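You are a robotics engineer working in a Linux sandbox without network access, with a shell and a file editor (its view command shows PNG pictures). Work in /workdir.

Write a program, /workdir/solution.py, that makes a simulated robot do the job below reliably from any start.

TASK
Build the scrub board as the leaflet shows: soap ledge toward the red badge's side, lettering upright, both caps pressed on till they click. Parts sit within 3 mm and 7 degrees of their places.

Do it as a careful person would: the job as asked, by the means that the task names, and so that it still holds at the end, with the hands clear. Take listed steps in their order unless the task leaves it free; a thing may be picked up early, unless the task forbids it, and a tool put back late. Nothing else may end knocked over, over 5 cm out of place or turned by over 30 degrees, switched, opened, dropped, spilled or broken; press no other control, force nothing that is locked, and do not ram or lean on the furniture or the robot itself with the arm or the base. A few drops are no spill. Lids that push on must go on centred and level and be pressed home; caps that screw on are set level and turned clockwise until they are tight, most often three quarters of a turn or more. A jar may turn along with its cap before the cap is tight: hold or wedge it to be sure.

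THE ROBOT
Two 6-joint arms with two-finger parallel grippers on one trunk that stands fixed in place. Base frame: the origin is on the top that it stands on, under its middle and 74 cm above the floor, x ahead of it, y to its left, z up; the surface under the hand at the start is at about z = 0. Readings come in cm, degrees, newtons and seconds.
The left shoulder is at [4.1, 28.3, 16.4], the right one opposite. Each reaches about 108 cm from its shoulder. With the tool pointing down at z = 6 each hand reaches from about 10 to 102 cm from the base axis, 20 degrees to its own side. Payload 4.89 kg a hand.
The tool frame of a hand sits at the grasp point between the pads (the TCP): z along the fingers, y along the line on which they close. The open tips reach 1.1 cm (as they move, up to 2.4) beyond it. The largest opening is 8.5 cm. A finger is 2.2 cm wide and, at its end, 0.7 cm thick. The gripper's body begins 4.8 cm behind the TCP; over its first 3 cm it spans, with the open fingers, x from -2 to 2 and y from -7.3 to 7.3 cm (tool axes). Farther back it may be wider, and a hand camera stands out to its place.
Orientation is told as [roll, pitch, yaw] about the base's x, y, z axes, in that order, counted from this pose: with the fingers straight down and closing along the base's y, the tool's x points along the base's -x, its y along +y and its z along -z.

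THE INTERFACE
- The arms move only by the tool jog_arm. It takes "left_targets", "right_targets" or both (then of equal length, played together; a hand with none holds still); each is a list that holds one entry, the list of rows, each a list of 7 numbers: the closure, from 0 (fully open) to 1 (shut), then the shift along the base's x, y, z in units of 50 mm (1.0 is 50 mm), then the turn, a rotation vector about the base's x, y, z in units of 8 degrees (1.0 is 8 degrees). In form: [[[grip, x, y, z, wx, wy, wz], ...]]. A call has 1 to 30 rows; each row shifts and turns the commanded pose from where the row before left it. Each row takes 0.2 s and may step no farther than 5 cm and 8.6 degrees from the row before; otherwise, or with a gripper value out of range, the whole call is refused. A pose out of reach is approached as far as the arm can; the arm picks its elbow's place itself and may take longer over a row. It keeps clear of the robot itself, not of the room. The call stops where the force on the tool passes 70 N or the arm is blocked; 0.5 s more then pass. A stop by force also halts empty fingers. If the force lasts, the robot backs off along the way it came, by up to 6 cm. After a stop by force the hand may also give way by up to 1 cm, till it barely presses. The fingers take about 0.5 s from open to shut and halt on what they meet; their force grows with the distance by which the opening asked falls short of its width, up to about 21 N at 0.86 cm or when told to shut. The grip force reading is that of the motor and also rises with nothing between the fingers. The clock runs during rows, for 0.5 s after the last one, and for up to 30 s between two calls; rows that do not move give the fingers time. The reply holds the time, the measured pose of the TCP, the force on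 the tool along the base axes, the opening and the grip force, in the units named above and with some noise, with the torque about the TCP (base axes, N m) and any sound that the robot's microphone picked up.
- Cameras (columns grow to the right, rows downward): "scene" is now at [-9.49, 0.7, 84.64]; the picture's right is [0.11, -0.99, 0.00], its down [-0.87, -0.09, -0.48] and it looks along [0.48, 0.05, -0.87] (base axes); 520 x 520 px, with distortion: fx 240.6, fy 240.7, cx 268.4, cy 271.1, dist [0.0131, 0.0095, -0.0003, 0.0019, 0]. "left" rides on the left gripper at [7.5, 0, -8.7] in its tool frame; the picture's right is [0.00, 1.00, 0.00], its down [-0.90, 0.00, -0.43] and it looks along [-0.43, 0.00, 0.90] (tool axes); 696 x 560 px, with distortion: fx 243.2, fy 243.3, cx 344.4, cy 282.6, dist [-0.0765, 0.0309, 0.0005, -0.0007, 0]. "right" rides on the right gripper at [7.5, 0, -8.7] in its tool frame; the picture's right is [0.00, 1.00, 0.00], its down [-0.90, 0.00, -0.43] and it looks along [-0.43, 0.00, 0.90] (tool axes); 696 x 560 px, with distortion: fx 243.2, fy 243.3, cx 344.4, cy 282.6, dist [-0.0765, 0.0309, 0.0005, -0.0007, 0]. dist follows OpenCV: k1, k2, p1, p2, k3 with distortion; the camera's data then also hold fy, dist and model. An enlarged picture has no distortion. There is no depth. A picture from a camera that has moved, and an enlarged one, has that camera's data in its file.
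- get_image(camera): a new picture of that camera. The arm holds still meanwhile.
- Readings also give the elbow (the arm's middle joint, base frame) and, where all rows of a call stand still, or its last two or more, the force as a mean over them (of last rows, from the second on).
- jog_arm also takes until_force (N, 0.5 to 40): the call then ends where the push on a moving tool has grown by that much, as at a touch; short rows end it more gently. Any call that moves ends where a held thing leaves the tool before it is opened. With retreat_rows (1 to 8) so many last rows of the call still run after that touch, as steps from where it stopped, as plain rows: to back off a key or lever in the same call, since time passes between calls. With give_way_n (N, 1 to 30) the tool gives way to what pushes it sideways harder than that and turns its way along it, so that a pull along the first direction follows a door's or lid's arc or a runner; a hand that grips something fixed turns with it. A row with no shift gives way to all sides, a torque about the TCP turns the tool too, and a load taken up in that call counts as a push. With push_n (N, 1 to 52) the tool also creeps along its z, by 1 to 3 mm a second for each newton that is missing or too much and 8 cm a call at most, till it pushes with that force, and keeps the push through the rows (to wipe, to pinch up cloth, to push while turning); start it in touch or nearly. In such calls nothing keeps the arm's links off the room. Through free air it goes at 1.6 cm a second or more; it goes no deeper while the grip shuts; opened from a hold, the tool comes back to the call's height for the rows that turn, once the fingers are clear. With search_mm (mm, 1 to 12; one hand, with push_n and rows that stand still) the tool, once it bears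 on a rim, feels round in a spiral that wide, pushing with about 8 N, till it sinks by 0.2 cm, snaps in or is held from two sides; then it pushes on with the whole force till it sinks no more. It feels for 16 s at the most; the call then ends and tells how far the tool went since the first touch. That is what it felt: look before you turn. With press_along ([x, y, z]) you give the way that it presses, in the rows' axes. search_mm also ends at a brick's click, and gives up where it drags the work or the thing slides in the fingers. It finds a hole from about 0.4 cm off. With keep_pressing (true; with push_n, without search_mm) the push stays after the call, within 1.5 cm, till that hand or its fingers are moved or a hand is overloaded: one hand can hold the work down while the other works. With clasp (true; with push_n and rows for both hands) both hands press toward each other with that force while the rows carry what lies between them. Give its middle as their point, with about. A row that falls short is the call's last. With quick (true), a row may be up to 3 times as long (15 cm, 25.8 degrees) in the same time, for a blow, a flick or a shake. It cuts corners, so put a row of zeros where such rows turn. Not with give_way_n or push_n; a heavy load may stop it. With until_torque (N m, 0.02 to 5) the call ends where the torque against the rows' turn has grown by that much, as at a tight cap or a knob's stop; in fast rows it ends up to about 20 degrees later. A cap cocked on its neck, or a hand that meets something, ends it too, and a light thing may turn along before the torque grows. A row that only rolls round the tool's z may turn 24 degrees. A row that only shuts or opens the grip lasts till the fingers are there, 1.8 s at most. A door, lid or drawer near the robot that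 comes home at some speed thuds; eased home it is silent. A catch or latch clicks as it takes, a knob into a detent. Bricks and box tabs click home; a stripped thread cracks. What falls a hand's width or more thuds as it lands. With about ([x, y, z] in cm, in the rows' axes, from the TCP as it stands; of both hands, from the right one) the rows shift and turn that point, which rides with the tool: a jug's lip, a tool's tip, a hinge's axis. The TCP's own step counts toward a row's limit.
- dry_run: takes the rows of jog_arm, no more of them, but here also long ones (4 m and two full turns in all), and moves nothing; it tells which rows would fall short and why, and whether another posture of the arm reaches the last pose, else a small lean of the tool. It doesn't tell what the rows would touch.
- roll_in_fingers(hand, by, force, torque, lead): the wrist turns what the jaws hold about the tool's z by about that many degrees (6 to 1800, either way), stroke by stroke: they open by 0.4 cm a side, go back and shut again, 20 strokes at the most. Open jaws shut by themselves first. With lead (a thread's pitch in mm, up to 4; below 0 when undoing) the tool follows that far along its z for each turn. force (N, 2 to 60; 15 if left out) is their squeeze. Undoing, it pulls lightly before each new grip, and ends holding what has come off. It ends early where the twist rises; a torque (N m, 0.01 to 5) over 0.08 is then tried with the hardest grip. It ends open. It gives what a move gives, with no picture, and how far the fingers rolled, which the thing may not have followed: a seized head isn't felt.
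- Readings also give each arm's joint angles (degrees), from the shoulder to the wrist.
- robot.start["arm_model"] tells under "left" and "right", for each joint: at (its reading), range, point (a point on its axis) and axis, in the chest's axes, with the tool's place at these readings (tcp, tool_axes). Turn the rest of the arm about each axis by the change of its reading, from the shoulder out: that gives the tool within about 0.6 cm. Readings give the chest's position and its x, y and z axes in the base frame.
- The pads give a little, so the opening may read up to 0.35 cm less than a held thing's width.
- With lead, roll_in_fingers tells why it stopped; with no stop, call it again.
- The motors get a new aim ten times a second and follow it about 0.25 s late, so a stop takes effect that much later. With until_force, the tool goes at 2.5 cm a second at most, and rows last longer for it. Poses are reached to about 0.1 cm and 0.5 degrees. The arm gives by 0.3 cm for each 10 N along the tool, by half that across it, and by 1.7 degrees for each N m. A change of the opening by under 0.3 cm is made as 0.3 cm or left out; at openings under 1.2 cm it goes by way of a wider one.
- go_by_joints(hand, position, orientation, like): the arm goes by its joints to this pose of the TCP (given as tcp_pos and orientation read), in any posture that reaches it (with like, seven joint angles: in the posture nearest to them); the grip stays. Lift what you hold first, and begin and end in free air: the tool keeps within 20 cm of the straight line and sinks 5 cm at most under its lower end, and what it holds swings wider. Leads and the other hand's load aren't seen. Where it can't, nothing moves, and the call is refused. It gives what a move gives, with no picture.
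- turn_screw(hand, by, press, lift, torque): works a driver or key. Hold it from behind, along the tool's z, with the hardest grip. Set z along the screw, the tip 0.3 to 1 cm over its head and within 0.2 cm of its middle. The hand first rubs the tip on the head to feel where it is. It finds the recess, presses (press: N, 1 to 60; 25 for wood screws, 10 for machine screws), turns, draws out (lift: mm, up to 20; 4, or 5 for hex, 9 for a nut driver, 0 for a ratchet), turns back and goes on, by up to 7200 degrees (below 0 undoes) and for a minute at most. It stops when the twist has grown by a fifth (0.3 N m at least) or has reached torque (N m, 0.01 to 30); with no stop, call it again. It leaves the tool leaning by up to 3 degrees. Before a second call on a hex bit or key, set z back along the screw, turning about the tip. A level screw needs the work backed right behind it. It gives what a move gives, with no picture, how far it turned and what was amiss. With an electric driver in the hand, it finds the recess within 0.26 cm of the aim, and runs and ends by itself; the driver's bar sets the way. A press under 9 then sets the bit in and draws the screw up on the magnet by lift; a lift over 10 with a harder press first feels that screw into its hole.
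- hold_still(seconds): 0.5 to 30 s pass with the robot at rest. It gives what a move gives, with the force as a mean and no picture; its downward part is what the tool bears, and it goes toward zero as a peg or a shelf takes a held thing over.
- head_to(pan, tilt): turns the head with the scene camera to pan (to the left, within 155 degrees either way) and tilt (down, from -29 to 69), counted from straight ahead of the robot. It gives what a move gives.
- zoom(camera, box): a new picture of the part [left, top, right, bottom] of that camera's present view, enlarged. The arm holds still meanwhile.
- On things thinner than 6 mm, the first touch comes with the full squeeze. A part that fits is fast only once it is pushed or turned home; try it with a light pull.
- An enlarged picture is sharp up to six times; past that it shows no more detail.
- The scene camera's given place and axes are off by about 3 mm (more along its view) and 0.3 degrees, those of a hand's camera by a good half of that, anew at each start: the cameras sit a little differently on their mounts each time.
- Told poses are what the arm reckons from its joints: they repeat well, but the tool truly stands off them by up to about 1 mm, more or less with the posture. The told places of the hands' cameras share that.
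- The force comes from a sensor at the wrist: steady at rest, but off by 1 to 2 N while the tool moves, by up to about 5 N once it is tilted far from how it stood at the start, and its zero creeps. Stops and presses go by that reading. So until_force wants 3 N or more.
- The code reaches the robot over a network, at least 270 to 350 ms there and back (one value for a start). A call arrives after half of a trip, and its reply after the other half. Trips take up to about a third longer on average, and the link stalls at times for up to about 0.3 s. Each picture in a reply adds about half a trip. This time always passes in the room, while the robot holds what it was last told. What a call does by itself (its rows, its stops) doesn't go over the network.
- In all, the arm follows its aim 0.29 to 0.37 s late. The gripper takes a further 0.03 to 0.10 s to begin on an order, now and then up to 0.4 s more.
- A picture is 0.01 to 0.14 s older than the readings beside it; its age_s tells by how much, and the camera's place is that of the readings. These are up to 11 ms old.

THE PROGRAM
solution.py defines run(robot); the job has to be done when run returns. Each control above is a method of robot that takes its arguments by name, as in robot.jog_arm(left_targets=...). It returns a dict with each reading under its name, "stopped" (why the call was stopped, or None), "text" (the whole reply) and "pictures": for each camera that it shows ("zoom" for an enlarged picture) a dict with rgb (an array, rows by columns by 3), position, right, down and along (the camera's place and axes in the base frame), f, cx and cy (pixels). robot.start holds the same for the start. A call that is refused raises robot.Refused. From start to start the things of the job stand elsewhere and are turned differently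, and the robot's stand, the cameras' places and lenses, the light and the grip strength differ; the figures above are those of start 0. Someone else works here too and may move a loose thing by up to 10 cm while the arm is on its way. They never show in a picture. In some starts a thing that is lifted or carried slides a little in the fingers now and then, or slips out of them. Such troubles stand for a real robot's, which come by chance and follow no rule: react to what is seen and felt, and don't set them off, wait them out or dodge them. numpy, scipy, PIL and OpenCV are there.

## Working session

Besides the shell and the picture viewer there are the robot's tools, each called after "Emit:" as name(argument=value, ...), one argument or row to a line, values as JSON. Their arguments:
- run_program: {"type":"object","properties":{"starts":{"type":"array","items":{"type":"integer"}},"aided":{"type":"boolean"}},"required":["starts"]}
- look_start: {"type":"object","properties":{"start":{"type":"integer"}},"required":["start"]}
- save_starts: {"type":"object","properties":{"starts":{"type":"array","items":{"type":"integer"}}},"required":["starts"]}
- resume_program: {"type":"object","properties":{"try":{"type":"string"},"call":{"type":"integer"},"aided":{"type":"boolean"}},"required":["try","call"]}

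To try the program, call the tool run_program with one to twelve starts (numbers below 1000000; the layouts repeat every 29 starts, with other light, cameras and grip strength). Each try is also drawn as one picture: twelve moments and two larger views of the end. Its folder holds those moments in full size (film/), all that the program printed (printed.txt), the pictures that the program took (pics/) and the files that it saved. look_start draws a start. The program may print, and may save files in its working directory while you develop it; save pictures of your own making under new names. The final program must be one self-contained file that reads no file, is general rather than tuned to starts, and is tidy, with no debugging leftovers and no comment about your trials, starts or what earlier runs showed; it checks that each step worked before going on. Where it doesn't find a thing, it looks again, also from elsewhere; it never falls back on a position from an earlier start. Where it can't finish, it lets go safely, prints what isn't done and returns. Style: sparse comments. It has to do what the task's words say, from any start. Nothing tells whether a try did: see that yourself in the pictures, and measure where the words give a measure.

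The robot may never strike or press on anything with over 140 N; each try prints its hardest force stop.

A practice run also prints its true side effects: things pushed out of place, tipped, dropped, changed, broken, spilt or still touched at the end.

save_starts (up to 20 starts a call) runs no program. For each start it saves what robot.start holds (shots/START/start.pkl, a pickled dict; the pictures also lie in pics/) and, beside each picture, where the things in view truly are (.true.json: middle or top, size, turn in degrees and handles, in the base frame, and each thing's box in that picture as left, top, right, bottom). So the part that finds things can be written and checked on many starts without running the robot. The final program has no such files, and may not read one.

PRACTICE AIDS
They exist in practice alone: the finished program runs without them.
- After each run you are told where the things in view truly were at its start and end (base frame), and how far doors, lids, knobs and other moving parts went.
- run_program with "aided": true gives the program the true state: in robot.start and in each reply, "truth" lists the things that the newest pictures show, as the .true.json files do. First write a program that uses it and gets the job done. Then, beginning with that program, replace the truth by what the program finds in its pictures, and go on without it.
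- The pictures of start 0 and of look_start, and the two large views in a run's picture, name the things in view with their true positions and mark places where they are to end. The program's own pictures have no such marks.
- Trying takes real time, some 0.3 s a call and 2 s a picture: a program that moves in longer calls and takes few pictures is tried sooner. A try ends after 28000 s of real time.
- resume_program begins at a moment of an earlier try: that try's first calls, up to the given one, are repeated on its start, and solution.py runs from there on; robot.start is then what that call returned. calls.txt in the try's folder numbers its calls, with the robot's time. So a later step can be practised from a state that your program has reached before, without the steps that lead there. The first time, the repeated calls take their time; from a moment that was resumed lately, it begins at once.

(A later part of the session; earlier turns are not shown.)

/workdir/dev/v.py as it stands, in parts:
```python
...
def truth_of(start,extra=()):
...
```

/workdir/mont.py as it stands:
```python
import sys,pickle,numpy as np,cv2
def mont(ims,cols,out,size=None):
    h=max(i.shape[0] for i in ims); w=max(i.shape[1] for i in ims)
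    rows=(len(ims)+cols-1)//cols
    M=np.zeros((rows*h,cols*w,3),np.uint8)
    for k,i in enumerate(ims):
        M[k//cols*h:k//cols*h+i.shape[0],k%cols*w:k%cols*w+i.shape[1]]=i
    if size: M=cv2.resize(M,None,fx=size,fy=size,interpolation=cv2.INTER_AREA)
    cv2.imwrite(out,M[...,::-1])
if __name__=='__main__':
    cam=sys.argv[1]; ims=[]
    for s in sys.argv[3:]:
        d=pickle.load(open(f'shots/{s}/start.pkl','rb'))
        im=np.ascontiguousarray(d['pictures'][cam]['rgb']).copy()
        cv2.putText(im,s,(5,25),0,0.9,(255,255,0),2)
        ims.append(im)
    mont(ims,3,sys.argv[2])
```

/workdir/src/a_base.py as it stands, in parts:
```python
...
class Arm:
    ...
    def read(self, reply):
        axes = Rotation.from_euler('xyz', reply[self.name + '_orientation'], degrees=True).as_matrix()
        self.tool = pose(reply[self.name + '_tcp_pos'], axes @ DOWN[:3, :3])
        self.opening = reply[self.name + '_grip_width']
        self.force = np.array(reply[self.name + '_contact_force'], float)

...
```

```bash
cd /workdir; cat src/d_find.py dev/v.py tmp/t3.py solution.py
```

```text
# ---------------------------------------------------------------- finding things

CELL = 0.25
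MAP_X, MAP_Y = np.arange(-6, 72, CELL), np.arange(-54, 62, CELL)
MAP = grid(MAP_X, MAP_Y, [0]).reshape(len(MAP_X), len(MAP_Y), 3)


def ramp(values, low, high):
    return np.clip((values - low) / (high - low), 0, 1)


def table_colour(views):
    points = MAP[::6, ::6].reshape(-1, 3)
    return np.median(np.vstack([sample(v.soft, v.project(points[v.sees(points)])) for v in views]), 0)


def tints(view, points):
    """Red over green, green over blue and brightness, as logarithms and against the grey table."""
    pixels = view.project(points.reshape(-1, 3)).reshape(*points.shape[:-1], 2)
    r, g, b = np.moveaxis(np.log(sample(view.soft, pixels) + 4) - np.log(view.arm.grey + 4), -1, 0)
    return r - g, g - b, g


COLOURS = {
    'board': lambda rg, gb, light: ramp(rg + gb, 0.2, 0.35),
    'dark': lambda rg, gb, light: ramp(rg + gb, 0.25, 0.1) * ramp(rg + gb, -0.4, -0.2) * ramp(light, 0.0, -0.4),
    'white': lambda rg, gb, light: ramp(abs(rg + gb), 0.2, 0.1) * ramp(light, -0.7, 0.4),
    'zinc': lambda rg, gb, light: ramp(gb, 0.25, 0.08) * ramp(rg, 0.2, 0.08) * ramp(rg + gb, -0.4, -0.2),
    'panel': lambda rg, gb, light: ramp(gb, 0.21, 0.13) * ramp(rg + gb, -0.2, -0.05) * ramp(light, -0.7, -0.3),
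    'wood': lambda rg, gb, light: ramp(rg - gb, 0.0, 0.07) * ramp(rg + gb, 0.15, 0.3) * ramp(rg - gb, 0.45, 0.3),
    'ledge': lambda rg, gb, light: ramp(rg + gb, -0.2, -0.45),
    'rail': lambda rg, gb, light: ramp(gb, -0.04, 0.0) * ramp(rg, 0.2, 0.12) * ramp(light, -0.3, 0.25),
    'cap': lambda rg, gb, light: ramp(rg - gb, 0.25, 0.45),
}


def floor_height(board, points):
    local = np.abs(apply(inv(board.T), points))
    return BOARD_TOP * ((local[..., 0] < 32) & (local[..., 1] < 13.5))


class Chart:
    """The views laid over each other on a surface of the given heights."""

    def __init__(self, views, heights, others=()):
        self.layers = []
        points = MAP + np.multiply.outer(heights, Z)
        for v in views:
            coarse = points[2::4, 2::4]
            rays = v.eye - coarse
            seen = v.sees(coarse.reshape(-1, 3), others).reshape(coarse.shape[:2])
            weight = cv2.erode(np.uint8(seen), np.ones((2, 2))) * rays[..., 2] ** 3 / np.linalg.norm(rays, axis=2) ** 5
            weight = cv2.resize(weight, MAP.shape[1::-1], interpolation=cv2.INTER_NEAREST)
            tint = tints(v, points)
            levels = np.uint8(np.clip(np.dstack(tint) * (200, 200, 80) + 128, 0, 255))
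            odd = np.linalg.norm(levels - cv2.medianBlur(levels, 37).astype(np.float32), axis=2)
            self.layers.append((weight, tint, ramp(odd, 4, 16)))
        self.total = sum(layer[0] for layer in self.layers) + 1e-9

    def evidence(self, colour, standing_out=False):
        return np.float32(sum(w * COLOURS[colour](*tint) * (odd if standing_out else 1)
                              for w, tint, odd in self.layers) / self.total)


def best_places(evidence, inside, around, yaws, count):
    """Where the evidence fills the patches inside, but none of those around: (score, x, y, yaw), best first."""
    def mean_over(image, b):
        size, centre = np.maximum(np.rint(np.ptp(b, axis=0) / CELL), 1).astype(int), np.rint(b.mean(0) / CELL).astype(int)
        return np.roll(cv2.blur(image, (size[1], size[0])), -centre[:2], (0, 1))

    side, scores = int(np.hypot(*evidence.shape)), []
    for yaw in yaws:
        warp = cv2.getRotationMatrix2D((evidence.shape[1] / 2, evidence.shape[0] / 2), -float(yaw), 1)
        warp[:, 2] += (side - np.array(evidence.shape[::-1])) / 2
        image = cv2.warpAffine(evidence, warp, (side, side))
        fill = sum(mean_over(image, b) for b in inside) / len(inside)
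        rims = [mean_over(image, b) for b in around]
        score = fill - (functools.reduce(np.maximum, rims) + sum(rims) / len(rims)) / 2
        scores.append(cv2.warpAffine(score, warp, evidence.shape[::-1], flags=cv2.WARP_INVERSE_MAP | cv2.INTER_LINEAR))
    best, which, places = np.max(scores, 0), np.argmax(scores, 0), []
    tops = np.argwhere((best >= cv2.dilate(best, np.ones((7, 7)))) & (best > 0.08))
    for i, j in sorted(tops, key=lambda p: -best[tuple(p)]):
        x, y = MAP_X[i], MAP_Y[j]
        if all(box_distance(apply(inv(flat(a, b, 0, c)), [[x, y, 0]]), np.array(inside)) > 0.5 for _, a, b, c in places):
            places.append((best[i, j], x, y, yaws[which[i, j]]))
        if len(places) == count:
            break
    return places


def rim(x, y, ends, sides):
    return ([patch(s * x, s * (x + ends), -y, y) for s in (-1, 1)]
            + [patch(-x, x, s * y, s * (y + sides)) for s in (-1, 1)])


def patch(x0, x1, y0, y1):
    return box(x0, x1, y0, y1, -9, 9)


def colour_share(colour, points, views, others=()):
    """How much of what is seen at these points has the colour."""
    seen = [(v, points[v.sees(points, others)]) for v in views]
    values = [COLOURS[colour](*tints(v, p)) for v, p in seen if len(p)]
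    return float(np.concatenate(values).mean()) if values else 0.0


def best_of(things):
    return max(things, key=lambda t: t.score, default=None)


def find_board(views):
    places = best_places(Chart(views, BOARD_TOP).evidence('board'), [patch(-32, 32, -13.5, 13.5)],
                         rim(32, 13.5, 3, 3), np.arange(-135, -45, 2), 1)
    return best_of(fit('board', flat(x, y, 0, yaw), (0.5, 0.5, 0.01, 0.01, 0.01, 1), views) for _, x, y, yaw in places)


def find_frame(views, board):
    feet = [patch(s * 7.2, s * 10.4, -6.2, 6.2) for s in (-1, 1)]
    around = rim(10.6, 6.4, 1.5, 1.5) + [patch(-7, 7, -6.2, 6.2)]
    chart = Chart(views, floor_height(board, MAP) + 1.0)
    fits = []
    for _, x, y, yaw in best_places(chart.evidence('dark', True), feet, around, np.arange(0, 180, 3), 4):
        T = flat(x, y, 0, yaw)
        a, b = floor_height(board, apply(T, [[-8.8, 0, 0], [8.8, 0, 0]]))
        T = at_height(T, (a + b) / 2) @ turn(Y, math.degrees((a - b) / 17.6))
        first = fit('frame', T, (0.4, 0.4, 0.15, 0.7, 0.7, 2.5), views)
        fits.append(fit('frame', first.T, (0.2, 0.2, 0.1, 0.7, 0.7, 1), views))
    return best_of(fits)


def find_leaflet(views, board):
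    evidence = Chart(views, 0.0).evidence('white')
    evidence[board.gap(MAP.reshape(-1, 3)).reshape(evidence.shape) < 1] = np.percentile(evidence, 70)
    around = [patch(-21, 0, -1.2, 0), patch(0, 21, -1.2, 0), patch(-26, -22, 0, 2), patch(22, 26, 0, 2)]
    places = best_places(evidence, [patch(-21, 21, 0, 2)], around, np.arange(-120, -60, 2), 5)
    first = [fit('leaflet', flat(x, y, 0.45, yaw) @ turn(X, -30), (1.5, 0.5, 0.1, 0.4, 0.1, 1.5), views)
             for _, x, y, yaw in places]
    return best_of(fit('leaflet', t.T, (0.4, 0.2, 0.2, 0.5, 0.1, 0.5), views) for t in first)


def resting(kind, x, y, yaw, roll, board):
    """The pose in which a long part comes to rest at this place, perhaps over the board's edge."""
    skin = apply(turn(X, roll), SHAPES[kind].skin)
    middle = (skin.min(0) + skin.max(0)) / 2
    skin = skin[skin[:, 2] < skin[:, 2].min() + 0.01] - middle
    lows = grid(np.linspace(skin[:, 0].min(), skin[:, 0].max(), 33), np.linspace(-1, 1, 5) * np.ptp(skin[:, 1]) / 2, [0])
    floor = floor_height(board, apply(flat(x, y, 0, yaw), lows))
    slopes = grid(np.linspace(-0.12, 0.12, 25), np.linspace(-0.4, 0.4, 21), [0])
    heights = (floor - slopes @ lows.T).max(1)
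    k = np.argmin(heights - skin[0, 2] * (np.linalg.norm(slopes, axis=1) ** 2 * 0.01 + 1) + 0.02 * np.abs(slopes).sum(1))
    lean = pose(axes=axes_from(Z - slopes[k], X))
    return flat(x, y, heights[k], yaw) @ lean @ shift(0, -middle[1], -middle[2] - skin[0, 2]) @ turn(X, roll)


# For each way that a long part can lie: its width and half height on the chart, and its rolls about its length.
LIES = {
    'zinc': [(1.8, 1.1, (0, 90))],
    'wood': [(1.8, 1.1, (0, 90))],
    'ledge': [(3.6, 1.1, (0, 180, 90, -90))],
    'panel': [(2.2, 2.6, (0,)), (4.4, 1.1, (90,))],
    'rail': [(3.0, 1.1, (0, 90))],
}


def body_points(thing):
    low, high = thing.shape.bounds
    return apply(thing.T, grid(np.linspace(low[0] + 1.5, high[0] - 1.5, 15), [(low[1] + high[1]) / 2], [0]))


def nearest_views(views, place, others, count=4):
    points = np.array(place) + grid([-3, 0, 3], [-3, 0, 3], [0])
    worth = [v.sees(points, others).sum() * v.focal[0] / np.linalg.norm(v.eye - place) ** 2 for v in views]
    return [views[i] for i in np.argsort(worth)[::-1][:count] if worth[i] > 0]


def fit_bar(kind, x, y, yaw, rolls, views, board, others):
    """The best fit of a long part near this place: at rest on the table or board, or else leaning on something."""
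    tries = []
    for roll, flip in itertools.product(rolls, (0, 180) if kind == 'ledge' else (0,)):
        thing = fit(kind, resting(kind, x, y, yaw + flip, roll, board), (0.7, 0.35, 0.35, 4, 1, 2), views, others)
        centre = apply(thing.T, thing.shape.bounds.mean(0))
        thing = fit(kind, thing.T, (0.25, 0.15, 0.2, 5, 1, 0.7), views, others)
        still = fit(kind, resting(kind, *centre[:2], heading(thing.T), roll, board), (0.2, 0.15, 0.08, 0.3, 0.2, 0.5), views, others)
        thing.score -= 0.04
        tries += [thing, still]
    thing = best_of(tries)
    thing.score *= ramp(colour_share(kind, body_points(thing), views, others), 0.1, 0.5)
    return thing


def find_bars(kind, count, views, board, others, charts):
    """Likely places of the long parts of one kind, best first."""
    half, places, found = SHAPES[kind].bounds[1, 0], [], []
    coarse = MAP[1::2, 1::2].reshape(-1, 3)
    free = np.min([t.gap(coarse + 1.5 * Z) for t in others], 0).reshape(len(MAP_X) // 2, -1) > 0.7
    for width, height, rolls in LIES[kind]:
        if height not in charts:
            charts[height] = Chart(views, floor_height(board, MAP) + height, others)
        evidence = charts[height].evidence(kind, kind not in ('wood', 'ledge')) * np.kron(free, np.ones((2, 2), 'f'))
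        inside = [patch(-half + 0.3, half - 0.3, -width / 2, width / 2)]
        around = rim(half + 0.4, width / 2 + 0.3, 3, 1)
        places += [(*p, rolls) for p in best_places(evidence, inside, around, np.arange(0, 180, 4), count + 7)]
    for s, x, y, yaw, rolls in sorted(places, reverse=True):
        if sum(t.score > 0.62 for t in found) < count:
            found.append(fit_bar(kind, x, y, yaw, rolls, nearest_views(views, (x, y, 1), others), board, others))
            found[-1].info = s
    found.sort(key=lambda t: -t.score)
    return [t for i, t in enumerate(found) if t.score > 0.25 and all(o.gap(body_points(t)).mean() > 1 for o in found[:i])]
import pickle,glob,time,sys,json
src=''.join(open(f).read() for f in sorted(glob.glob('/workdir/src/[a-x]_*.py')))
exec(compile(src,'src','exec'))
np.set_printoptions(precision=2,suppress=True,linewidth=170)
from mont import mont
NOS=np.zeros((0,4))
MOUNT=pose((7.5,0,-8.8),np.column_stack([[0,1,0],[-0.9026,0,-0.4305],[-0.4305,0,0.9026]]))
class FakeArm:
    def __init__(s): s.camera_fix=np.zeros(6); s.opening=8.5
def load(f,arm,opening=8.5):
    p=pickle.load(open(f+'.pkl','rb'))
    C=pose(p['position'],np.column_stack([p['right'],p['down'],p['along']]))
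    arm.tool=C@inv(MOUNT); arm.opening=opening
    return View(p,arm,NOS)
def overlay(v,things,scale=1,others=(),crop=None):
    im=cv2.resize(v.rgb,None,fx=scale,fy=scale,interpolation=cv2.INTER_CUBIC) if scale!=1 else v.rgb.copy()
    allp=[]
    for t in things:
        e=visible_edges(t,v,[o for o in (*others,*things) if o is not t])
        if not len(e): continue
        P=(v.project(apply(t.T,e[:,:3]))+0.5)*scale-0.5; allp.append(P)
        for p in P: cv2.circle(im,tuple(np.round(p*16).astype(int)),int(16*1.0),(0,255,255) if v.rgb[int(p[1]/scale),int(p[0]/scale)].mean()<130 else (255,0,255),-1,cv2.LINE_AA,4)
    if crop and allp:
        P=np.vstack(allp); a=np.maximum(P.min(0)-crop,0).astype(int); b=(P.max(0)+crop).astype(int); im=im[a[1]:b[1],a[0]:b[0]]
    return np.ascontiguousarray(im)
def show(T): return '(%.2f %.2f %.2f) ypr %s'%(*T[:3,3],Rotation.from_matrix(T[:3,:3]).as_euler('ZYX',degrees=True))
import inspect
def shape_fit(maker,params,groups,free,spreads=(4,3,2,1.5,1,1),prior=0.15):
    """groups: list of (thing, doubt, views, others). Joint fit of params, poses, cameras."""
    p=dict({k:v.default for k,v in inspect.signature(maker).parameters.items()},**params); p0=dict(p)
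    arms=list({id(v.arm):v.arm for g in groups for v in g[2]}.values())
    n=len(free)+6*len(groups)+6*len(arms); ch=np.zeros((len(groups),6))
    for sp in spreads:
        sh=maker(**p); cols=[]
        for k in free:
            e2=maker(**dict(p,**{k:p[k]+1e-5})).edges
            if len(e2)!=len(sh.edges): e2=maker(**dict(p,**{k:p[k]-1e-5})).edges; cols.append((e2-sh.edges)[:,:3]/-1e-5)
            else: cols.append((e2-sh.edges)[:,:3]/1e-5)
        sh.edges=np.hstack([sh.edges]+cols)
        A=[];B=[];W=[];S=[]
        for gi,(t,d,views,oth) in enumerate(groups):
            t.shape=sh
            for v in views:
                e=visible_edges(t,v,oth)
                if len(e)<3: continue
                bt,bc,s,o,st=match_edges(v,t.T,e,np.array([1,1,1,0,0,0])*0.025*sp,0)
                J=np.zeros((len(e),n))
                for j in range(len(free)): J[:,j]=(bt[:,:3]*e[:,13+3*j:16+3*j]).sum(1)
                J[:,len(free)+6*gi:len(free)+6*gi+6]=bt
                a=len(free)+6*len(groups)+6*arms.index(v.arm); J[:,a:a+6]=bc
                A.append(J);B.append(o);W.append(st);S.append(s)
        A,B,W,S=map(np.concatenate,(A,B,W,S))
        sig=np.concatenate([np.full(len(free),prior)]+[g[1] for g in groups]+[getattr(a,'doubt',CAMERA_DOUBT) for a in arms])
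        cur=np.concatenate([[p[k]-p0[k] for k in free],ch.ravel()]+[a.camera_fix-getattr(a,'centre',0) for a in arms])
        r=B
        for tight in (1,.6,.4,.4):
            w=W/((tight*S)**2+r**2)/4
            N=(A.T*w)@A+np.diag(sig**-2.)
            st=np.linalg.solve(N,(A.T*w)@B-cur/sig**2); r=B-A@st
        for j,k in enumerate(free): p[k]+=st[j]
        for gi,g in enumerate(groups):
            s6=st[len(free)+6*gi:len(free)+6*gi+6]; ch[gi]+=s6; g[0].T=g[0].T@nudge(s6)
        for ai,a in enumerate(arms): a.camera_fix=a.camera_fix+st[len(free)+6*len(groups)+6*ai:][:6]
        for g in groups:
            for v in g[2]: v.correct()
    sd=np.sqrt(np.diag(np.linalg.inv(N)))
    print(' '.join('%s=%.3f(%.3f)'%(k,p[k],sd[j]) for j,k in enumerate(free)),'score %.2f'%np.mean(W*np.exp(-.5*(r/.7)**2)))
    for g in groups: g[0].shape=maker(**p)
    return p

KIND={'scrub board frame':'frame','scrub board leaflet':'leaflet','scrubber parts board':'board','dowel cap':'cap','wooden slat':'wood','zinc slat':'zinc','soap ledge':'ledge','head panel':'panel','crown rail':'rail'}
def truth_of(start,extra=()):
    th={}
    for s in (start%29,start%29+29):
        for f in glob.glob(f'/workdir/shots/{s}/pics/000_*.true.json'):
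            for t in json.load(open(f))['things']: th[(t['name'],tuple(t['centre']))]=t
    for t in extra:
        if not any(k[0]==t['name'] and np.linalg.norm(np.subtract(k[1],t['centre']))<0.5 for k in th): th[(t['name'],tuple(t['centre']))]=t
    out=[]
    for t in th.values():
        if t['name'] in KIND and not any(o['name']==t['name'] and np.linalg.norm(np.subtract(o['centre'],t['centre']))<0.5 for o in out): out.append(dict(t,kind=KIND[t['name']]))
    return out
def survey(s):
    d=pickle.load(open(glob.glob(f'/workdir/runs/*_start{s}/survey.pkl')[0],'rb'))
    st=pickle.load(open(f'/workdir/shots/{s%29}/start.pkl','rb'))
    arms={h:Arm(h,st) for h in ('left','right')}
    views=[]
    for a in arms.values(): a.camera_fix=np.zeros(6)
    for r in d:
        a=arms[r['hand']]; o=arms['left' if r['hand']=='right' else 'right']; a.tool=r['tool']; a.opening=8.5
        views.append(View(r['pic'],a,np.vstack([a.links(a.tool)[:-15],o.links(r['other'])])))
    return views,list(arms.values()),truth_of(s,[t for r in d for t in r['truth']])
exec(open('dev/v.py').read())
ims=[]
for s in map(int,sys.argv[1:]):
    views,arms,tr=survey(s)
    for a in arms: a.grey=table_colour([v for v in views if v.arm is a])
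    t0=time.time(); b=find_board(views); f=find_frame(views,b)
    adjust([f,b],[[.2,.2,.1,.5,.5,.5],[.2,.2,.01,.01,.01,.5]],views,arms=arms)
    l=find_leaflet(views,b); tl=[t for t in tr if t['kind']=='leaflet'][0]
    line='%d frame %.2f leaflet %.2f e%.1f'%(s,f.score,l.score,np.linalg.norm((l.place-apply(flat(*tl['centre'],tl['yaw']),[0,-9.65,0]))[:2]))
    charts={}; oth=[f,l]
    for k,n in dict(ledge=1,wood=3,rail=1,panel=1,zinc=4).items():
        out=[]
        found=find_bars(k,n,views,b,oth,charts); oth=oth+found[:n]
        for t in found[:n+1]:
            c=apply(t.T,t.shape.bounds.mean(0))
            m=min([x for x in tr if x['kind']==k],key=lambda x:np.linalg.norm(c-x['centre']))
            d=np.linalg.norm(c-m['centre'])
            tilt=angle(t.T[:3,2],Z); tilt=min(tilt,180-tilt); mt=min(m['tilt'],180-m['tilt'])
            out.append('%.2f'%t.score+('' if d<0.4 else '!e%.1f'%d if d<3 else 'FALSE')+('!t%d/%d'%(tilt+.5,mt) if abs(tilt-mt)>3 and d<3 else ''))
        line+=' | %s %s'%(k,' '.join(out))
    print(line,'time %.1f'%(time.time()-t0))
"""Builds the scrub board: 4 zinc slats, 3 wooden slats, soap ledge, head panel, crown rail, 2 caps.

Lengths are in cm and angles in degrees. A pose is a 4 x 4 matrix in the base frame.
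"""
import itertools
import math

import cv2
import numpy as np
from scipy.spatial.transform import Rotation

X, Y, Z = np.eye(3)


# ---------------------------------------------------------------- geometry

def unit(v):
    return np.asarray(v, float) / (np.linalg.norm(v) + 1e-12)


def pose(place=(0, 0, 0), axes=None):
    T = np.eye(4)
    T[:3, 3] = place
    if axes is not None:
        T[:3, :3] = axes
    return T


def shift(x=0.0, y=0.0, z=0.0):
    return pose((x, y, z))


def turn(axis, angle):
    return pose(axes=Rotation.from_rotvec(np.asarray(axis, float) * angle, degrees=True).as_matrix())


def inv(T):
    return pose(-T[:3, :3].T @ T[:3, 3], T[:3, :3].T)


def apply(T, points):
    return np.asarray(points, float) @ T[:3, :3].T + T[:3, 3]


def rotvec(A, B):
    """The turn about the base axes that leads from pose A to pose B."""
    return Rotation.from_matrix(B[:3, :3] @ A[:3, :3].T).as_rotvec(degrees=True)


def angle(u, v):
    return math.degrees(math.acos(np.clip(unit(u) @ unit(v), -1, 1)))


def distance(A, B):
    return float(np.linalg.norm(A[:3, 3] - B[:3, 3]))


def at_height(T, z):
    return pose((T[0, 3], T[1, 3], z), T[:3, :3])


def flat(x, y, z, yaw):
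    return shift(x, y, z) @ turn(Z, yaw)


def heading(T):
    return math.degrees(math.atan2(T[1, 0], T[0, 0]))


def axes_from(z, x):
    z = unit(z)
    x = unit(x - z * (x @ z))
    return np.column_stack([x, np.cross(z, x), z])


def box(x0, x1, y0, y1, z0, z1):
    return np.array([sorted((x0, x1)), sorted((y0, y1)), sorted((z0, z1))], float).T


def box_distance(points, b):
    q = np.abs(points - b.mean(0)) - (b[1] - b[0]) / 2
    return np.linalg.norm(np.maximum(q, 0), axis=-1) + np.minimum(q.max(-1), 0)


def box_surface(b, step):
    grids = [np.linspace(lo, hi, max(2, math.ceil((hi - lo) / step) + 1)) for lo, hi in b.T]
    points = np.stack(np.meshgrid(*grids, indexing='ij'), -1).reshape(-1, 3)
    return points[box_distance(points, b) > -1e-6]


def hidden_by(points, eye, b, shrink=0.0):
    """Which points the box hides from the eye."""
    d = eye - points
    d = np.where(np.abs(d) < 1e-9, 1e-9, d)
    t0, t1 = (b[0] + shrink - points) / d, (b[1] - shrink - points) / d
    near, far = np.minimum(t0, t1).max(-1), np.maximum(t0, t1).min(-1)
    return (near < far) & (far > 0) & (near < 1)


def ring(radius, z, n=32, x=0.0):
    a = np.arange(n) * 2 * np.pi / n
    return np.column_stack([x + radius * np.cos(a), radius * np.sin(a), np.full(n, float(z))])


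def straight(A, B, step=4.0, swing=8.0):
    w = rotvec(A, B)
    n = max(1, math.ceil(distance(A, B) / step), math.ceil(np.linalg.norm(w) / swing))
    return [pose(A[:3, 3] + (B - A)[:3, 3] * k / n, turn(w, k / n)[:3, :3] @ A[:3, :3]) for k in range(1, n + 1)]


# ---------------------------------------------------------------- the arms

DOWN = turn(Y, 180)
TRAVEL_Z = 33.5
CEILING_Z = 66.0
FULL_OPENING = 8.5
WRIST_BACK = 24.2


def upright_tool(x, y, z, yaw=0.0):
    return flat(x, y, z, yaw) @ DOWN


def tip_reach(opening):
    return 2.5 - 1.4 * (max(opening - 2.0, 0) / 6.5) ** 2


def hand_boxes(opening):
    """Boxes that enclose the hand, in its tool frame: fingers first, then body, camera and side box."""
    g, tip = opening / 2, tip_reach(opening)
    boxes = []
    for s in (-1, 1):
        boxes += [box(-1.1, 1.1, s * g, s * (g + 0.7), tip - 3.8, tip),
                  box(-0.9, 0.9, s * (g + 0.6), s * (g + 1.4), tip - 4.4, tip - 0.6),
                  box(-1.95, 1.95, s * g, s * (g + 3.2), -5.0, tip - 4.0),
                  box(-1.5, 1.5, s * (g + 2), s * min(g + 4.8, 7.4), -9.5, tip - 6.0),
                  box(-1.5, 1.5, s * 3, s * 7.1, -9.5, -5.6)]
    return boxes + [box(-2, 2, -4.3, 4.3, -8, -4.7), box(-3.8, 3.8, -3.8, 3.8, -15, -7.8),
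                    box(3.5, 9.8, -1.3, 1.3, -11.9, -8.1), box(-5.3, -3, -1.65, 1.65, -12, -8.15)]


class Arm:
    """One arm with its elbow up: where its links lie for a tool pose, and routes between poses."""

    def __init__(self, name, start):
        self.name = name
        self.side = 1 if name == 'left' else -1
        self.base = np.add(start['arm_model'][name]['point'][0], start['chest position'])
        self.home = upright_tool(self.base[0] + 32, self.base[1] + 3 * self.side, TRAVEL_Z)
        self.closure = 0.0
        self.held = None
        self.read(start)
        self.aim = self.tool

    def read(self, reply):
        axes = Rotation.from_euler('xyz', reply[self.name + '_orientation'], degrees=True).as_matrix()
        self.tool = pose(reply[self.name + '_tcp_pos'], axes @ DOWN[:3, :3])
        self.opening = reply[self.name + '_grip_width']
        self.force = np.array(reply[self.name + '_contact_force'], float)

    def wrist(self, place, z):
        """The wrist's middle, the normal of the arm's plane and the axis of the second wrist joint."""
        middle = place - WRIST_BACK * z
        v = middle[:2] - self.base[:2]
        radius = np.linalg.norm(v)
        if radius < 15:
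            return None
        a = math.atan2(v[1], v[0]) + self.side * math.asin(13.4 / radius)
        normal = np.array([-math.sin(a), math.cos(a), 0])
        axis = np.cross(z, normal)
        return (middle, normal, unit(axis)) if np.linalg.norm(axis) > 0.4 else None

    def twist(self, T):
        wrist = self.wrist(T[:3, 3], T[:3, 2])
        return None if wrist is None else math.degrees(math.atan2(wrist[2] @ -T[:3, 1], wrist[2] @ -T[:3, 0]))

    def links(self, T):
        """Spheres (x, y, z, radius) along the links from the shoulder out, or None out of reach."""
        wrist = self.wrist(T[:3, 3], T[:3, 2])
        if wrist is None or abs(self.twist(T)) > 171:
            return None
        middle, normal, axis = wrist
        ahead, inward = np.cross(normal, Z), -self.side * normal
        second = middle - 10 * axis
        first = second - 12.7 * inward
        r, h = (first - self.base) @ ahead, first[2] - self.base[2]
        span = math.hypot(r, h)
        if not 12.5 < span < 79.5:
            return None
        a = math.atan2(h, r) + math.acos((span ** 2 + 42.5 ** 2 - 39.2 ** 2) / (85 * span))
        if a > math.radians(170):
            return None
        elbow = self.base + 42.5 * (math.cos(a) * ahead + math.sin(a) * Z)
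        chain = [(self.base - 16 * Z, self.base + 2 * Z, 7.0, 4), (self.base, self.base + 15 * inward, 6.2, 4),
                 (self.base + 13.8 * inward, elbow + 13.8 * inward, 5.6, 10), (elbow + 15 * inward, elbow, 6.2, 4),
                 (elbow, first, 4.6, 12), (first - 2 * inward, second, 4.4, 6), (second, middle, 4.4, 4),
                 (middle - 2 * T[:3, 2], middle + 8 * T[:3, 2], 4.2, 5)]
        return np.vstack([np.column_stack([np.linspace(p, q, n), np.full(n, size)]) for p, q, size, n in chain])

    def route(self, A, B):
        """Poses from A to B round the arm's base, with the last joint kept off its limit."""
        twists = self.twist(A), self.twist(B)
        if None in twists:
            return None
        ends = [T[:3, 3] - self.base for T in (A, B)]
        polar = [np.array([math.hypot(*v[:2]), math.atan2(v[1], v[0]), v[2]]) for v in ends]
        lean = Rotation.align_vectors([B[:3, 2]], [A[:3, 2]])[0].as_rotvec(degrees=True)
        for n in (1, 2, 3, 4, 6, 8, 11, 14, 18, 23, 30, 38, 48, 60):
            path = [A]
            for s in np.arange(1, n + 1) / n:
                r, a, h = polar[0] + s * (polar[1] - polar[0])
                place = self.base + (r * math.cos(a), r * math.sin(a), h)
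                z = turn(lean, s)[:3, :3] @ A[:3, 2]
                wrist = self.wrist(place, z)
                if wrist is None:
                    return None
                path.append(pose(place, axes_from(z, -wrist[2])) @ turn(Z, -twists[0] - s * (twists[1] - twists[0])))
                if distance(*path[-2:]) > 4.2 or np.linalg.norm(rotvec(*path[-2:])) > 8.2:
                    break
            else:
                return path[1:]
        return None
import pickle
def run(robot):
    arms={h:Arm(h,robot.start) for h in ('left','right')}
    def follow(a,path):
        rows=[]
        for T in path:
            rows.append([0.0,*map(float,(T-a.aim)[:3,3]/5),*map(float,rotvec(a.aim,T)/8)]); a.aim=T
        for i in range(0,len(rows),30):
            r=robot.jog_arm(**{a.name+'_targets':[rows[i:i+30]]}); a.read(r)
            if r['stopped'] or distance(a.tool,a.aim)>0.5 and i+30>=len(rows): print(r['text'])
    def go(a,T):
        p=straight(a.aim,at_height(a.aim,TRAVEL_Z)); follow(a,p+a.route(p[-1],T))
    L,R=arms['left'],arms['right']
    out=[]
    def snap(a):
        r=robot.get_image(camera=a.name); p=r['pictures'][a.name]
        out.append(dict(pic=p,tool=a.tool,hand=a.name,other=(L if a is R else R).tool,truth=r.get('truth')))
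    go(L,L.home)
    for x,y in [(47,-16),(24,-16)]:
        go(R,upright_tool(x,y,TRAVEL_Z)); snap(R)
    go(R,R.home)
    for x,y in [(47,32),(47,8),(24,8),(28,26)]:
        go(L,upright_tool(x,y,TRAVEL_Z)); snap(L)
    pickle.dump(out,open('survey.pkl','wb'))
```

```bash
cd /workdir; cat tab2.py mont.py; python3 tab2.py 0 1 2 3 2>&1 | head -80; ls runs/007_start0 runs/007_start0/pics runs/005_start0
```

```text
import json,sys,pickle,glob
for s in map(int,sys.argv[1:]):
    th={}
    for c in ['scene','left','right']:
        for t in json.load(open(f'shots/{s}/pics/000_{c}.true.json'))['things']:
            th[(t['name'],tuple(t['centre']))]=t
    d=pickle.load(open(f'shots/{s}/start.pkl','rb'))
    print('==',s,'cam',d['pictures']['scene']['position'],'head' if 'head pan, tilt' in d else '')
    out=[]
    for k in sorted(th):
        t=th[k]
        if t['centre'][2]>50: continue
        n={'scrub board frame':'FRAME','scrub board leaflet':'leaflet','scrubber parts board':'board','dowel cap':'cap','wooden slat':'W','zinc slat':'Z','soap ledge':'ledge','head panel':'panel','crown rail':'rail'}.get(t['name'],t['name'])
        out.append('%s(%.1f,%.1f,%.1f y%d%s)'%(n,*t['centre'],t['yaw'],' t%d'%t['tilt'] if t['tilt'] else ''))
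    print(' '.join(out))
import sys,pickle,numpy as np,cv2
def mont(ims,cols,out,size=None):
    h=max(i.shape[0] for i in ims); w=max(i.shape[1] for i in ims)
    rows=(len(ims)+cols-1)//cols
    M=np.zeros((rows*h,cols*w,3),np.uint8)
    for k,i in enumerate(ims):
        M[k//cols*h:k//cols*h+i.shape[0],k%cols*w:k%cols*w+i.shape[1]]=i
    if size: M=cv2.resize(M,None,fx=size,fy=size,interpolation=cv2.INTER_AREA)
    cv2.imwrite(out,M[...,::-1])
if __name__=='__main__':
    cam=sys.argv[1]; ims=[]
    for s in sys.argv[3:]:
        d=pickle.load(open(f'shots/{s}/start.pkl','rb'))
        im=np.ascontiguousarray(d['pictures'][cam]['rgb']).copy()
        cv2.putText(im,s,(5,25),0,0.9,(255,255,0),2)
        ims.append(im)
    mont(ims,3,sys.argv[2])
== 0 cam [-9.49  0.7  84.64] head
rail(19.4,-1.3,1.3 y-44 t4) cap(45.9,2.4,2.0 y-104) cap(52.0,4.7,1.4 y43 t29) panel(48.1,25.2,3.1 y-90) FRAME(37.1,3.0,14.0 y-90) ledge(45.4,-19.2,1.9 y-90) W(31.0,30.8,1.9 y63) W(37.5,-19.2,1.9 y-90) W(42.5,25.2,1.9 y-90) Z(17.3,17.4,1.0 y-92) Z(26.3,-19.2,1.9 y-90) Z(31.9,-19.2,1.9 y-90) Z(37.1,25.2,1.9 y-90)
== 1 cam [  1.28   3.36 107.71] 
rail(26.1,13.0,1.6 y-90) cap(48.8,9.8,2.0 y24) cap(48.9,14.7,2.0 y56) panel(54.5,31.2,1.1 y108 t96) FRAME(37.1,13.0,14.0 y-90) leaflet(62.5,-12.7,13.3 y-91) board(37.1,13.0,0.9 y-90) ledge(45.4,-9.2,1.9 y-90) W(33.1,44.5,1.9 y-92) W(37.5,-9.2,1.9 y-90) W(42.5,35.2,1.9 y-90) Z(24.7,41.7,1.9 y-74) Z(26.3,-9.2,1.9 y-90) Z(31.9,-9.2,1.9 y-90) Z(37.1,35.2,1.9 y-90)
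== 2 cam [-9.34  1.31 84.88] head
rail(26.1,8.0,1.6 y-90) cap(31.5,5.0,2.0 y-90) cap(31.5,11.0,2.0 y-90) panel(46.6,34.8,3.1 y-32) FRAME(37.1,8.0,14.0 y-90) board(37.1,8.0,0.9 y-90) ledge(45.4,-14.2,1.9 y-90) W(30.1,38.9,1.9 y-63) W(37.5,-14.2,1.9 y-90) W(50.5,10.2,1.9 y129) Z(19.4,23.6,1.0 y85) Z(26.3,-14.2,1.9 y-90) Z(31.9,-14.2,1.9 y-90) Z(37.1,30.2,1.9 y-90)
== 3 cam [ 6.79 74.52 72.11] 
rail(15.7,-6.9,0.7 y-101) cap(50.5,13.0,2.0 y-66) cap(54.7,8.6,1.1 y73 t180) panel(45.8,29.4,3.1 y90) FRAME(37.4,3.3,14.0 y-90) board(37.4,3.3,0.9 y-90) ledge(45.6,-19.0,1.9 y-90) W(32.2,25.5,1.9 y-90) W(37.7,-18.9,1.9 y-90) W(43.0,25.4,1.9 y-90) Z(13.4,28.5,1.0 y8) Z(26.5,-18.9,1.9 y-90) Z(32.1,-18.9,1.9 y-90) Z(37.6,25.5,1.9 y-90)
runs/005_start0:
A.pkl
A.png
A_0.pkl
A_0.png
A_1.pkl
A_1.png
A_2.pkl
A_2.png
A_3.pkl
A_3.png
A_4.pkl
A_4.png
A_5.pkl
A_5.png
B.pkl
B.png
B_0.pkl
B_0.png
B_1.pkl
B_1.png
B_2.pkl
B_2.png
B_3.pkl
B_3.png
C.pkl
C.png
C_0.pkl
C_0.png
C_1.pkl
C_1.png
C_2.pkl
C_2.png
D.pkl
D.png
D_0.pkl
D_0.png
D_1.pkl
D_1.png
D_2.pkl
D_2.png
D_3.pkl
D_3.png
D_4.pkl
D_4.png
E.pkl
E.png
E_0.pkl
E_0.png
E_1.pkl
E_1.png
E_2.pkl
E_2.png
E_3.pkl
E_3.png
E_4.pkl
E_4.png
F.pkl
F.png
F_0.pkl
F_0.png
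F_1.pkl
F_1.png
F_2.pkl
F_2.png
G.pkl
G.png
G_0.pkl
G_0.png
G_1.pkl
G_1.png
G_2.pkl
G_2.png
calls.txt
film
film.png
pics
printed.txt
solution.py

runs/007_start0:
after0.pkl
after0.png
after1.pkl
after1.png
calls.txt
film
film.png
in0.pkl
in0.png
in0_0.pkl
in0_0.png
in1.pkl
in1.png
in1_0.pkl
in1_0.png
inw0.pkl
inw0.png
inw0_0.pkl
inw0_0.png
inw1.pkl
inw1.png
inw1_0.pkl
inw1_0.png
low0.pkl
low0.png
low0_0.pkl
low0_0.png
low1.pkl
low1.png
low1_0.pkl
low1_0.png
pics
pre0.pkl
pre0.png
pre0_0.pkl
pre0_0.png
pre1.pkl
pre1.png
pre1_0.pkl
pre1_0.png
printed.txt
solution.py

runs/007_start0/pics:
000_left.json
000_left.png
000_right.json
000_right.png
000_scene.json
000_scene.png
024_right.json
024_right.png
025_zoom.json
025_zoom.png
035_right.json
035_right.png
036_zoom.json
036_zoom.png
038_right.json
038_right.png
039_zoom.json
039_zoom.png
043_right.json
043_right.png
044_zoom.json
044_zoom.png
046_right.json
046_right.png
051_right.json
051_right.png
052_zoom.json
052_zoom.png
062_right.json
062_right.png
063_zoom.json
063_zoom.png
065_right.json
065_right.png
066_zoom.json
066_zoom.png
070_right.json
070_right.png
071_zoom.json
071_zoom.png
073_right.json
073_right.png
```

View /workdir/start0/pics/000_right.png

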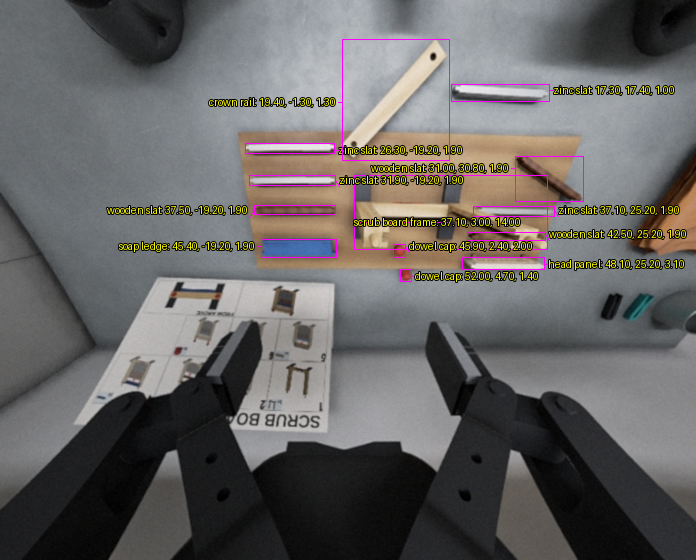

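View /workdir/start0/pics/000_scene.png

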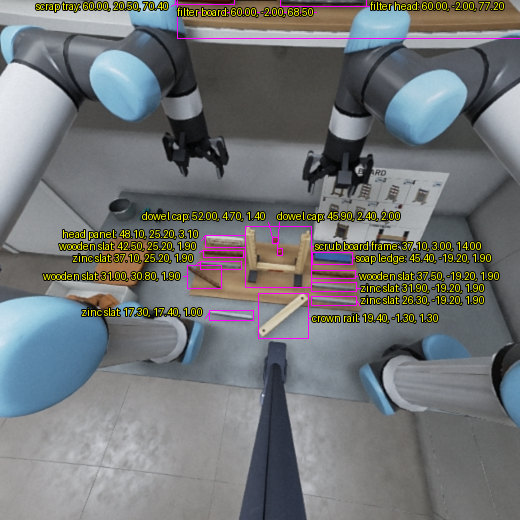

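```bash
cd /workdir; cat > tab3.py <<'E'
exec(open('dev/v.py').read())
for s in map(int,sys.argv[1:]):
    tr=truth_of(s)
    o=[]
    for k in ('frame','board','cap','rail','panel','ledge','wood','zinc'):
        for t in tr:
            if t['kind']==k and (t['centre'][1]>-5 or k in('frame','board','cap','rail','panel') or t['tilt']):
                o.append('%s(%.0f,%.0f%s y%d%s)'%(k[0].upper() if k!='cap' else 'c',*t['centre'][:2],',%.1f'%t['centre'][2] if k in('cap','rail','panel') else '',t['yaw'],' t%d'%t['tilt'] if t['tilt'] else ''))
    print(s,' '.join(o))
E
python3 tab3.py $(seq 0 28); cat runs/007_start0/printed.txt | head -40
```

```text
0 F(37,3 y-90) B(37,3 y-90) c(46,2,2.0 y-104) c(52,5,1.4 y43 t29) R(19,-1,1.3 y-44 t4) P(48,25,3.1 y-90) W(31,31 y63) W(42,25 y-90) Z(17,17 y-92) Z(37,25 y-90)
1 F(37,13 y-90) B(37,13 y-90) c(49,10,2.0 y24) c(49,15,2.0 y56) R(26,13,1.6 y-90) P(54,31,1.1 y108 t96) W(33,44 y-92) W(42,35 y-90) Z(25,42 y-74) Z(37,35 y-90)
2 F(37,8 y-90) B(37,8 y-90) c(32,11,2.0 y-90) c(32,5,2.0 y-90) R(26,8,1.6 y-90) P(47,35,3.1 y-32) W(30,39 y-63) W(50,10 y129) Z(19,24 y85) Z(37,30 y-90)
3 F(37,3 y-90) B(37,3 y-90) c(55,9,1.1 y73 t180) c(50,13,2.0 y-66) R(16,-7,0.7 y-101) P(46,29,3.1 y90) W(32,26 y-90) W(43,25 y-90) Z(13,28 y8) Z(38,26 y-90)
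4 F(37,3 y-90) B(37,3 y-90) c(26,7,2.0 y30) c(32,0,2.0 y-90) R(17,-10,0.7 y-101) P(47,11,3.1 y-105) W(32,25 y-90) W(51,21 y-2 t6) Z(17,23 y103) Z(37,27 y-96)
5 F(28,1 y2) B(31,4 y-90) c(42,15,2.0 y-170) c(41,9,2.0 y-166) R(13,-2,0.7 y-89) P(42,27,3.1 y-90) W(25,29 y88) W(36,20 y91) Z(18,31 y98) Z(31,27 y-90)
6 F(32,3 y-90) B(32,3 y-90) c(43,10,2.0 y-102) c(36,28,2.0 y-28) R(11,-4,0.7 y-102) P(43,25,3.1 y-90) W(25,31 y98) W(47,28 y-92) Z(12,19 y-173 t4) Z(32,25 y-90)
7 F(37,3 y-90) B(37,3 y-90) c(32,6,2.0 y-90) c(49,-7,2.0 y8) R(21,-2,1.2 y-84 t11) P(52,22,3.0 y-44 t8) W(32,25 y-90) W(42,29 y-97) Z(23,33 y124 t10) Z(36,27 y-100)
8 F(37,3 y-90) B(37,3 y-90) c(46,3,2.0 y142) c(52,-11,1.1 y104 t88) R(26,3,1.6 y-90) P(50,17,3.1 y-104) W(32,25 y-90) W(42,25 y-90) Z(20,28 y-19 t4) Z(37,25 y-90)
9 F(35,6 y-86) c(45,9,2.0 y-11) c(52,-6,1.1 y76 t88) R(18,2,1.3 y-124 t4) P(45,29,3.1 y-86) W(28,28 y-86) W(39,28 y-86) Z(18,27 y-117 t8) Z(34,28 y-86)
10 F(32,7 y-89) B(32,7 y-89) c(49,18,1.1 y-31 t180) c(42,10,2.0 y-53) R(18,6,1.5 y-82 t16) P(43,30,3.1 y-89) W(26,30 y-89) W(37,30 y-89) Z(21,33 y-85) Z(32,37 y96)
11 F(38,3 y-89) B(38,3 y-89) c(32,6,2.0 y-89) c(50,10,2.0 y-38) R(20,0,1.3 y-133 t4) P(48,23,3.1 y-89) W(32,32 y-94) W(43,25 y-89) Z(20,22 y-38 t5) Z(37,31 y-87)
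12 F(36,4 y-91) c(51,-16,1.1 y97 t88) c(31,1,2.0 y-91) R(17,2,1.3 y-177 t3) P(48,26,3.1 y-91) W(33,25 y85) W(42,26 y-91) Z(17,30 y-157 t4) Z(36,26 y-91)
13 F(37,8 y-90) B(37,8 y-90) c(32,11,2.0 y-90) c(52,-6,1.1 y-85 t88) R(17,5,0.7 y-105) P(55,10,1.0 y108 t102) W(32,30 y-90) W(44,31 y-92) Z(20,24 y3 t4) Z(37,30 y-90)
14 F(51,16 y-176 t3) B(38,13 y-89) c(35,15,2.0 y-176) c(44,28,2.0 y101) R(16,9,0.7 y64) P(48,36,3.1 y-89) W(32,37 y-110) W(43,39 y-102) Z(17,29 y-65) Z(38,43 y92)
15 F(48,6 y-163 t3) B(37,3 y-90) c(32,6,2.0 y-90) c(30,-3,2.0 y-180) R(18,-7,0.7 y75) P(48,25,3.1 y-90) W(31,28 y84) W(42,25 y-90) Z(17,29 y118) Z(37,25 y-90)
16 F(38,3 y-90) B(38,3 y-90) c(51,-1,2.0 y-64) c(32,-0,2.0 y-90) R(16,-2,0.7 y104) P(54,28,1.2 y-128 t94) W(32,25 y-90) W(43,25 y-90) Z(17,19 y85) Z(37,29 y106)
17 F(37,3 y-90) B(37,3 y-90) c(49,2,2.0 y49) c(32,0,2.0 y-90) R(25,2,1.6 y-89) P(48,25,3.1 y-90) W(31,31 y-79) W(42,25 y-90) Z(25,32 y89) Z(37,31 y104)
18 F(32,8 y-90) c(26,11,2.0 y-90) c(26,5,2.0 y-90) R(20,6,1.6 y-100) P(43,30,3.1 y-90) W(27,37 y78) W(47,14 y87) Z(21,30 y-90) Z(32,30 y-90)
19 F(37,3 y-90) c(50,-1,2.0 y85) c(32,0,2.0 y-90) R(22,1,1.4 y81 t12) P(52,20,2.9 y46 t8) W(32,25 y-90) W(40,30 y92) Z(19,22 y9 t4) Z(37,25 y-90)
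20 F(26,2 y-88) c(43,-15,1.2 y-148 t141) c(36,3,2.0 y-90) R(14,2,1.6 y-88) P(43,18,0.6 y-99 t90) W(19,24 y-88) W(30,25 y-88) Z(10,26 y39 t6) Z(25,34 y93)
21 F(26,4 y-88) c(21,6,2.0 y-88) c(39,5,2.0 y-147) R(12,1,1.5 y-89 t25) P(42,27,1.5 y-52 t90) W(20,30 y111) W(31,26 y-88) Z(4,22 y-113) Z(25,26 y-88)
22 F(32,8 y-90) c(43,15,2.0 y-92) c(44,-3,2.0 y42) R(21,8,1.6 y-90) P(43,30,3.1 y-90) W(27,30 y-90) W(38,28 y-104) Z(10,22 y150) Z(32,30 y-90)
23 F(32,8 y-90) B(32,8 y-90) c(16,10,1.1 y-105 t90) c(42,7,2.0 y-178) R(13,-6,0.7 y-68) P(46,33,3.1 y95) W(27,30 y-90) W(39,34 y-76) Z(18,24 y-117 t12) Z(32,30 y-90)
24 F(32,8 y-90) c(17,12,1.1 y-98 t88) c(45,-10,2.0 y-112) R(12,-5,0.7 y-107) P(46,16,3.0 y-140 t8) W(18,20 y-179 t6) W(43,32 y129) Z(16,27 y14 t5) Z(32,30 y-90)
25 F(47,5 y2 t3) B(37,3 y-90) c(32,6,2.0 y-90) c(32,0,2.0 y-90) R(16,-4,0.7 y67) P(54,23,0.6 y84 t90) W(32,25 y-90) W(42,25 y-90) Z(20,30 y-90) Z(29,35 y-91)
26 F(37,3 y-90) B(37,3 y-90) c(32,6,2.0 y-90) c(50,-8,2.0 y-167) R(26,3,1.6 y-90) P(54,28,0.6 y-96 t90) W(32,25 y-90) W(43,30 y-105) Z(26,27 y98) Z(37,25 y-90)
27 F(37,3 y-90) c(32,6,2.0 y-90) c(32,0,2.0 y-90) R(16,-7,1.2 y-50 t3) P(47,6,3.1 y-93) W(30,32 y74) W(41,30 y95) Z(17,32 y-125) Z(37,25 y-90)
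28 F(37,3 y-90) B(37,3 y-90) c(27,4,2.0 y-92) c(48,4,2.0 y3) R(18,-5,0.7 y-83) P(48,25,3.1 y-90) W(32,25 y-90) W(43,28 y-96) Z(26,30 y66) Z(37,25 y-90)
 5.2 [31.92, -16.94, 31.93] [0.0, 0.1, 90.1] [0.3, 0.1, -0.2] [-0.01, 0.06, 0.0] 3.39 0.1 None []
(0, 0, 0) 6.4 [31.93, -16.93, 31.93] [0.0, 0.1, 90.0] [0.4, -0.2, -0.2] [0.04, 0.07, 0.0] 3.39 0.1 None []
(0, 0, 0) 7.5 [31.93, -16.93, 31.94] [0.0, 0.1, 90.0] [0.4, -0.3, 0.0] [0.04, 0.06, -0.01] 3.39 0.0 None []
(0.02, 0, 0) 8.7 [31.93, -16.93, 31.94] [0.0, 0.1, 90.0] [0.3, 0.0, 0.0] [0.01, 0.05, 0.0] 3.39 0.1 None []
(0.02, 0, 0) 9.9 [31.93, -16.93, 31.94] [0.0, 0.1, 90.0] [0.3, -0.1, -0.1] [0.03, 0.05, -0.01] 3.39 0.1 None []
(0.02, 0, 0) 11.1 [31.93, -16.93, 31.94] [0.0, 0.1, 90.0] [0.3, 0.0, 0.0] [0.01, 0.04, 0.0] 3.39 0.1 None []
(-0.02, 0, 0) 12.2 [31.93, -16.93, 31.93] [0.0, 0.1, 90.0] [0.2, 0.0, -0.1] [0.01, 0.03, -0.01] 3.39 0.0 None []
(-0.02, 0, 0) 13.4 [31.93, -16.93, 31.94] [0.0, 0.1, 90.0] [0.1, 0.0, -0.2] [0.01, 0.02, -0.01] 3.39 0.1 None []
(-0.02, 0, 0) 14.6 [31.93, -16.93, 31.94] [0.0, 0.1, 90.0] [0.4, 0.0, -0.1] [0.0, 0.06, -0.01] 3.39 0.1 None []
(0, 0.1, 0) 15.8 [31.92, -16.84, 31.92] [0.0, 0.1, 90.1] [0.2, 0.0, 0.1] [0.0, 0.01, 0.0] 3.39 0.2 None []
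(0, 0.1, 0) 16.9 [31.91, -16.74, 31.93] [0.0, 0.1, 90.1] [0.2, -0.7, 0.2] [0.11, 0.03, 0.0] 3.39 0.1 None []
(0, -0.1, 0) 18.1 [31.92, -16.84, 31.94] [0.0, 0.1, 90.0] [0.3, -0.6, 0.4] [0.11, 0.05, 0.01] 3.39 0.1 None []
(0, -0.1, 0) 19.3 [31.92, -16.93, 31.91] [0.0, 0.1, 90.0] [0.5, -0.3, 0.1] [0.05, 0.06, 0.01] 3.39 0.1 None []
(0, 0, 0) 20.4 [31.93, -16.93, 31.91] [0.0, 0.1, 90.0] [0.7, -0.2, 0.2] [0.04, 0.08, 0.02] 3.39 0.0 None []
(0, 0, -1) 21.6 [31.94, -16.94, 30.93] [0.0, 0.1, 90.0] [0.2, -0.3, 0.3] [0.03, 0.04, 0.01] 3.39 0.1 None []
(0, 0, -1) 22.8 [31.97, -16.94, 29.96] [0.0, 0.1, 90.0] [0.1, -0.5, 0.5] [0.07, 0.01, 0.02] 3.39 0.1 None []
(0, 0, 0) 23.9 [31.96, -16.94, 29.97] [0.0, 0.1, 90.0] [0.3, -0.6, 0.4] [0.08, 0.04, 0.02] 3.39 0.0 None []
down 28.0 [31.85, -16.86, 4.07] [-0.1, -0.3, 90.1] [0.4, 0.0, 0.4] [-0.03, 0.06, 0.01] 3.39 0.1 None []
grip 29.2 [31.97, -16.92, 4.08] [-0.2, 0.0, 89.6] [-0.1, 0.2, 0.3] [0.0, 0.02, 0.01] 1.28 20.3 None []
up 33.3 [31.82, -16.93, 31.98] [0.4, 0.0, 90.0] [0.3, -0.6, -1.1] [0.11, 0.05, -0.01] 1.28 20.7 None []
above 37.8 [37.14, 5.31, 28.31] [0.0, 0.0, 90.0] [0.3, 0.1, -0.3] [-0.01, 0.06, 0.01] 1.28 21.0 None []
enter 41.9 [37.09, 5.28, 25.97] [0.0, 0.0, 89.9] [0.3, -0.4, -0.1] [0.06, 0.0, 0.0] 1.28 21.0 None []
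lower 46.4 [37.08, 5.28, 17.02] [-0.2, -0.1, 90.3] [1.1, -0.1, 0.3] [0.07, -0.08, -0.07] 1.28 20.6 None []
open 49.3 [37.0, 5.26, 17.03] [-0.2, 0.0, 90.3] [0.6, -0.2, -0.2] [0.04, 0.09, 0.01] 3.04 0.0 None []
time_s: 49.3
left_tcp_pos: [34.98, 39.94, 36.0]
left_orientation: [0.0, -0.1, 0.0]
left_contact_force: [-0.2, 0.6, -0.6]
left_mean force: [0.0, 0.44, -0.45]
left_ft_torque: [-0.09, -0.04, -0.01]
left_grip_width: 8.51
left_grip_force: 0.1
left_joint angles: [-23.5, -32.2, 0.0, 110.7, 78.5, 90.0, -23.5]
left_elbow: [-14.5, 32.31, 52.41]
right_tcp_pos: [37.0, 5.26, 17.03]
right_orientation: [-0.2, 0.0, 90.3]
right_contact_force: [0.6, -0.2, -0.2]
right_mean force: [0.62, -0.15, 0.1]
right_ft_torque: [0.04, 0.09, 0.01]
right_grip_width: 3.04
```

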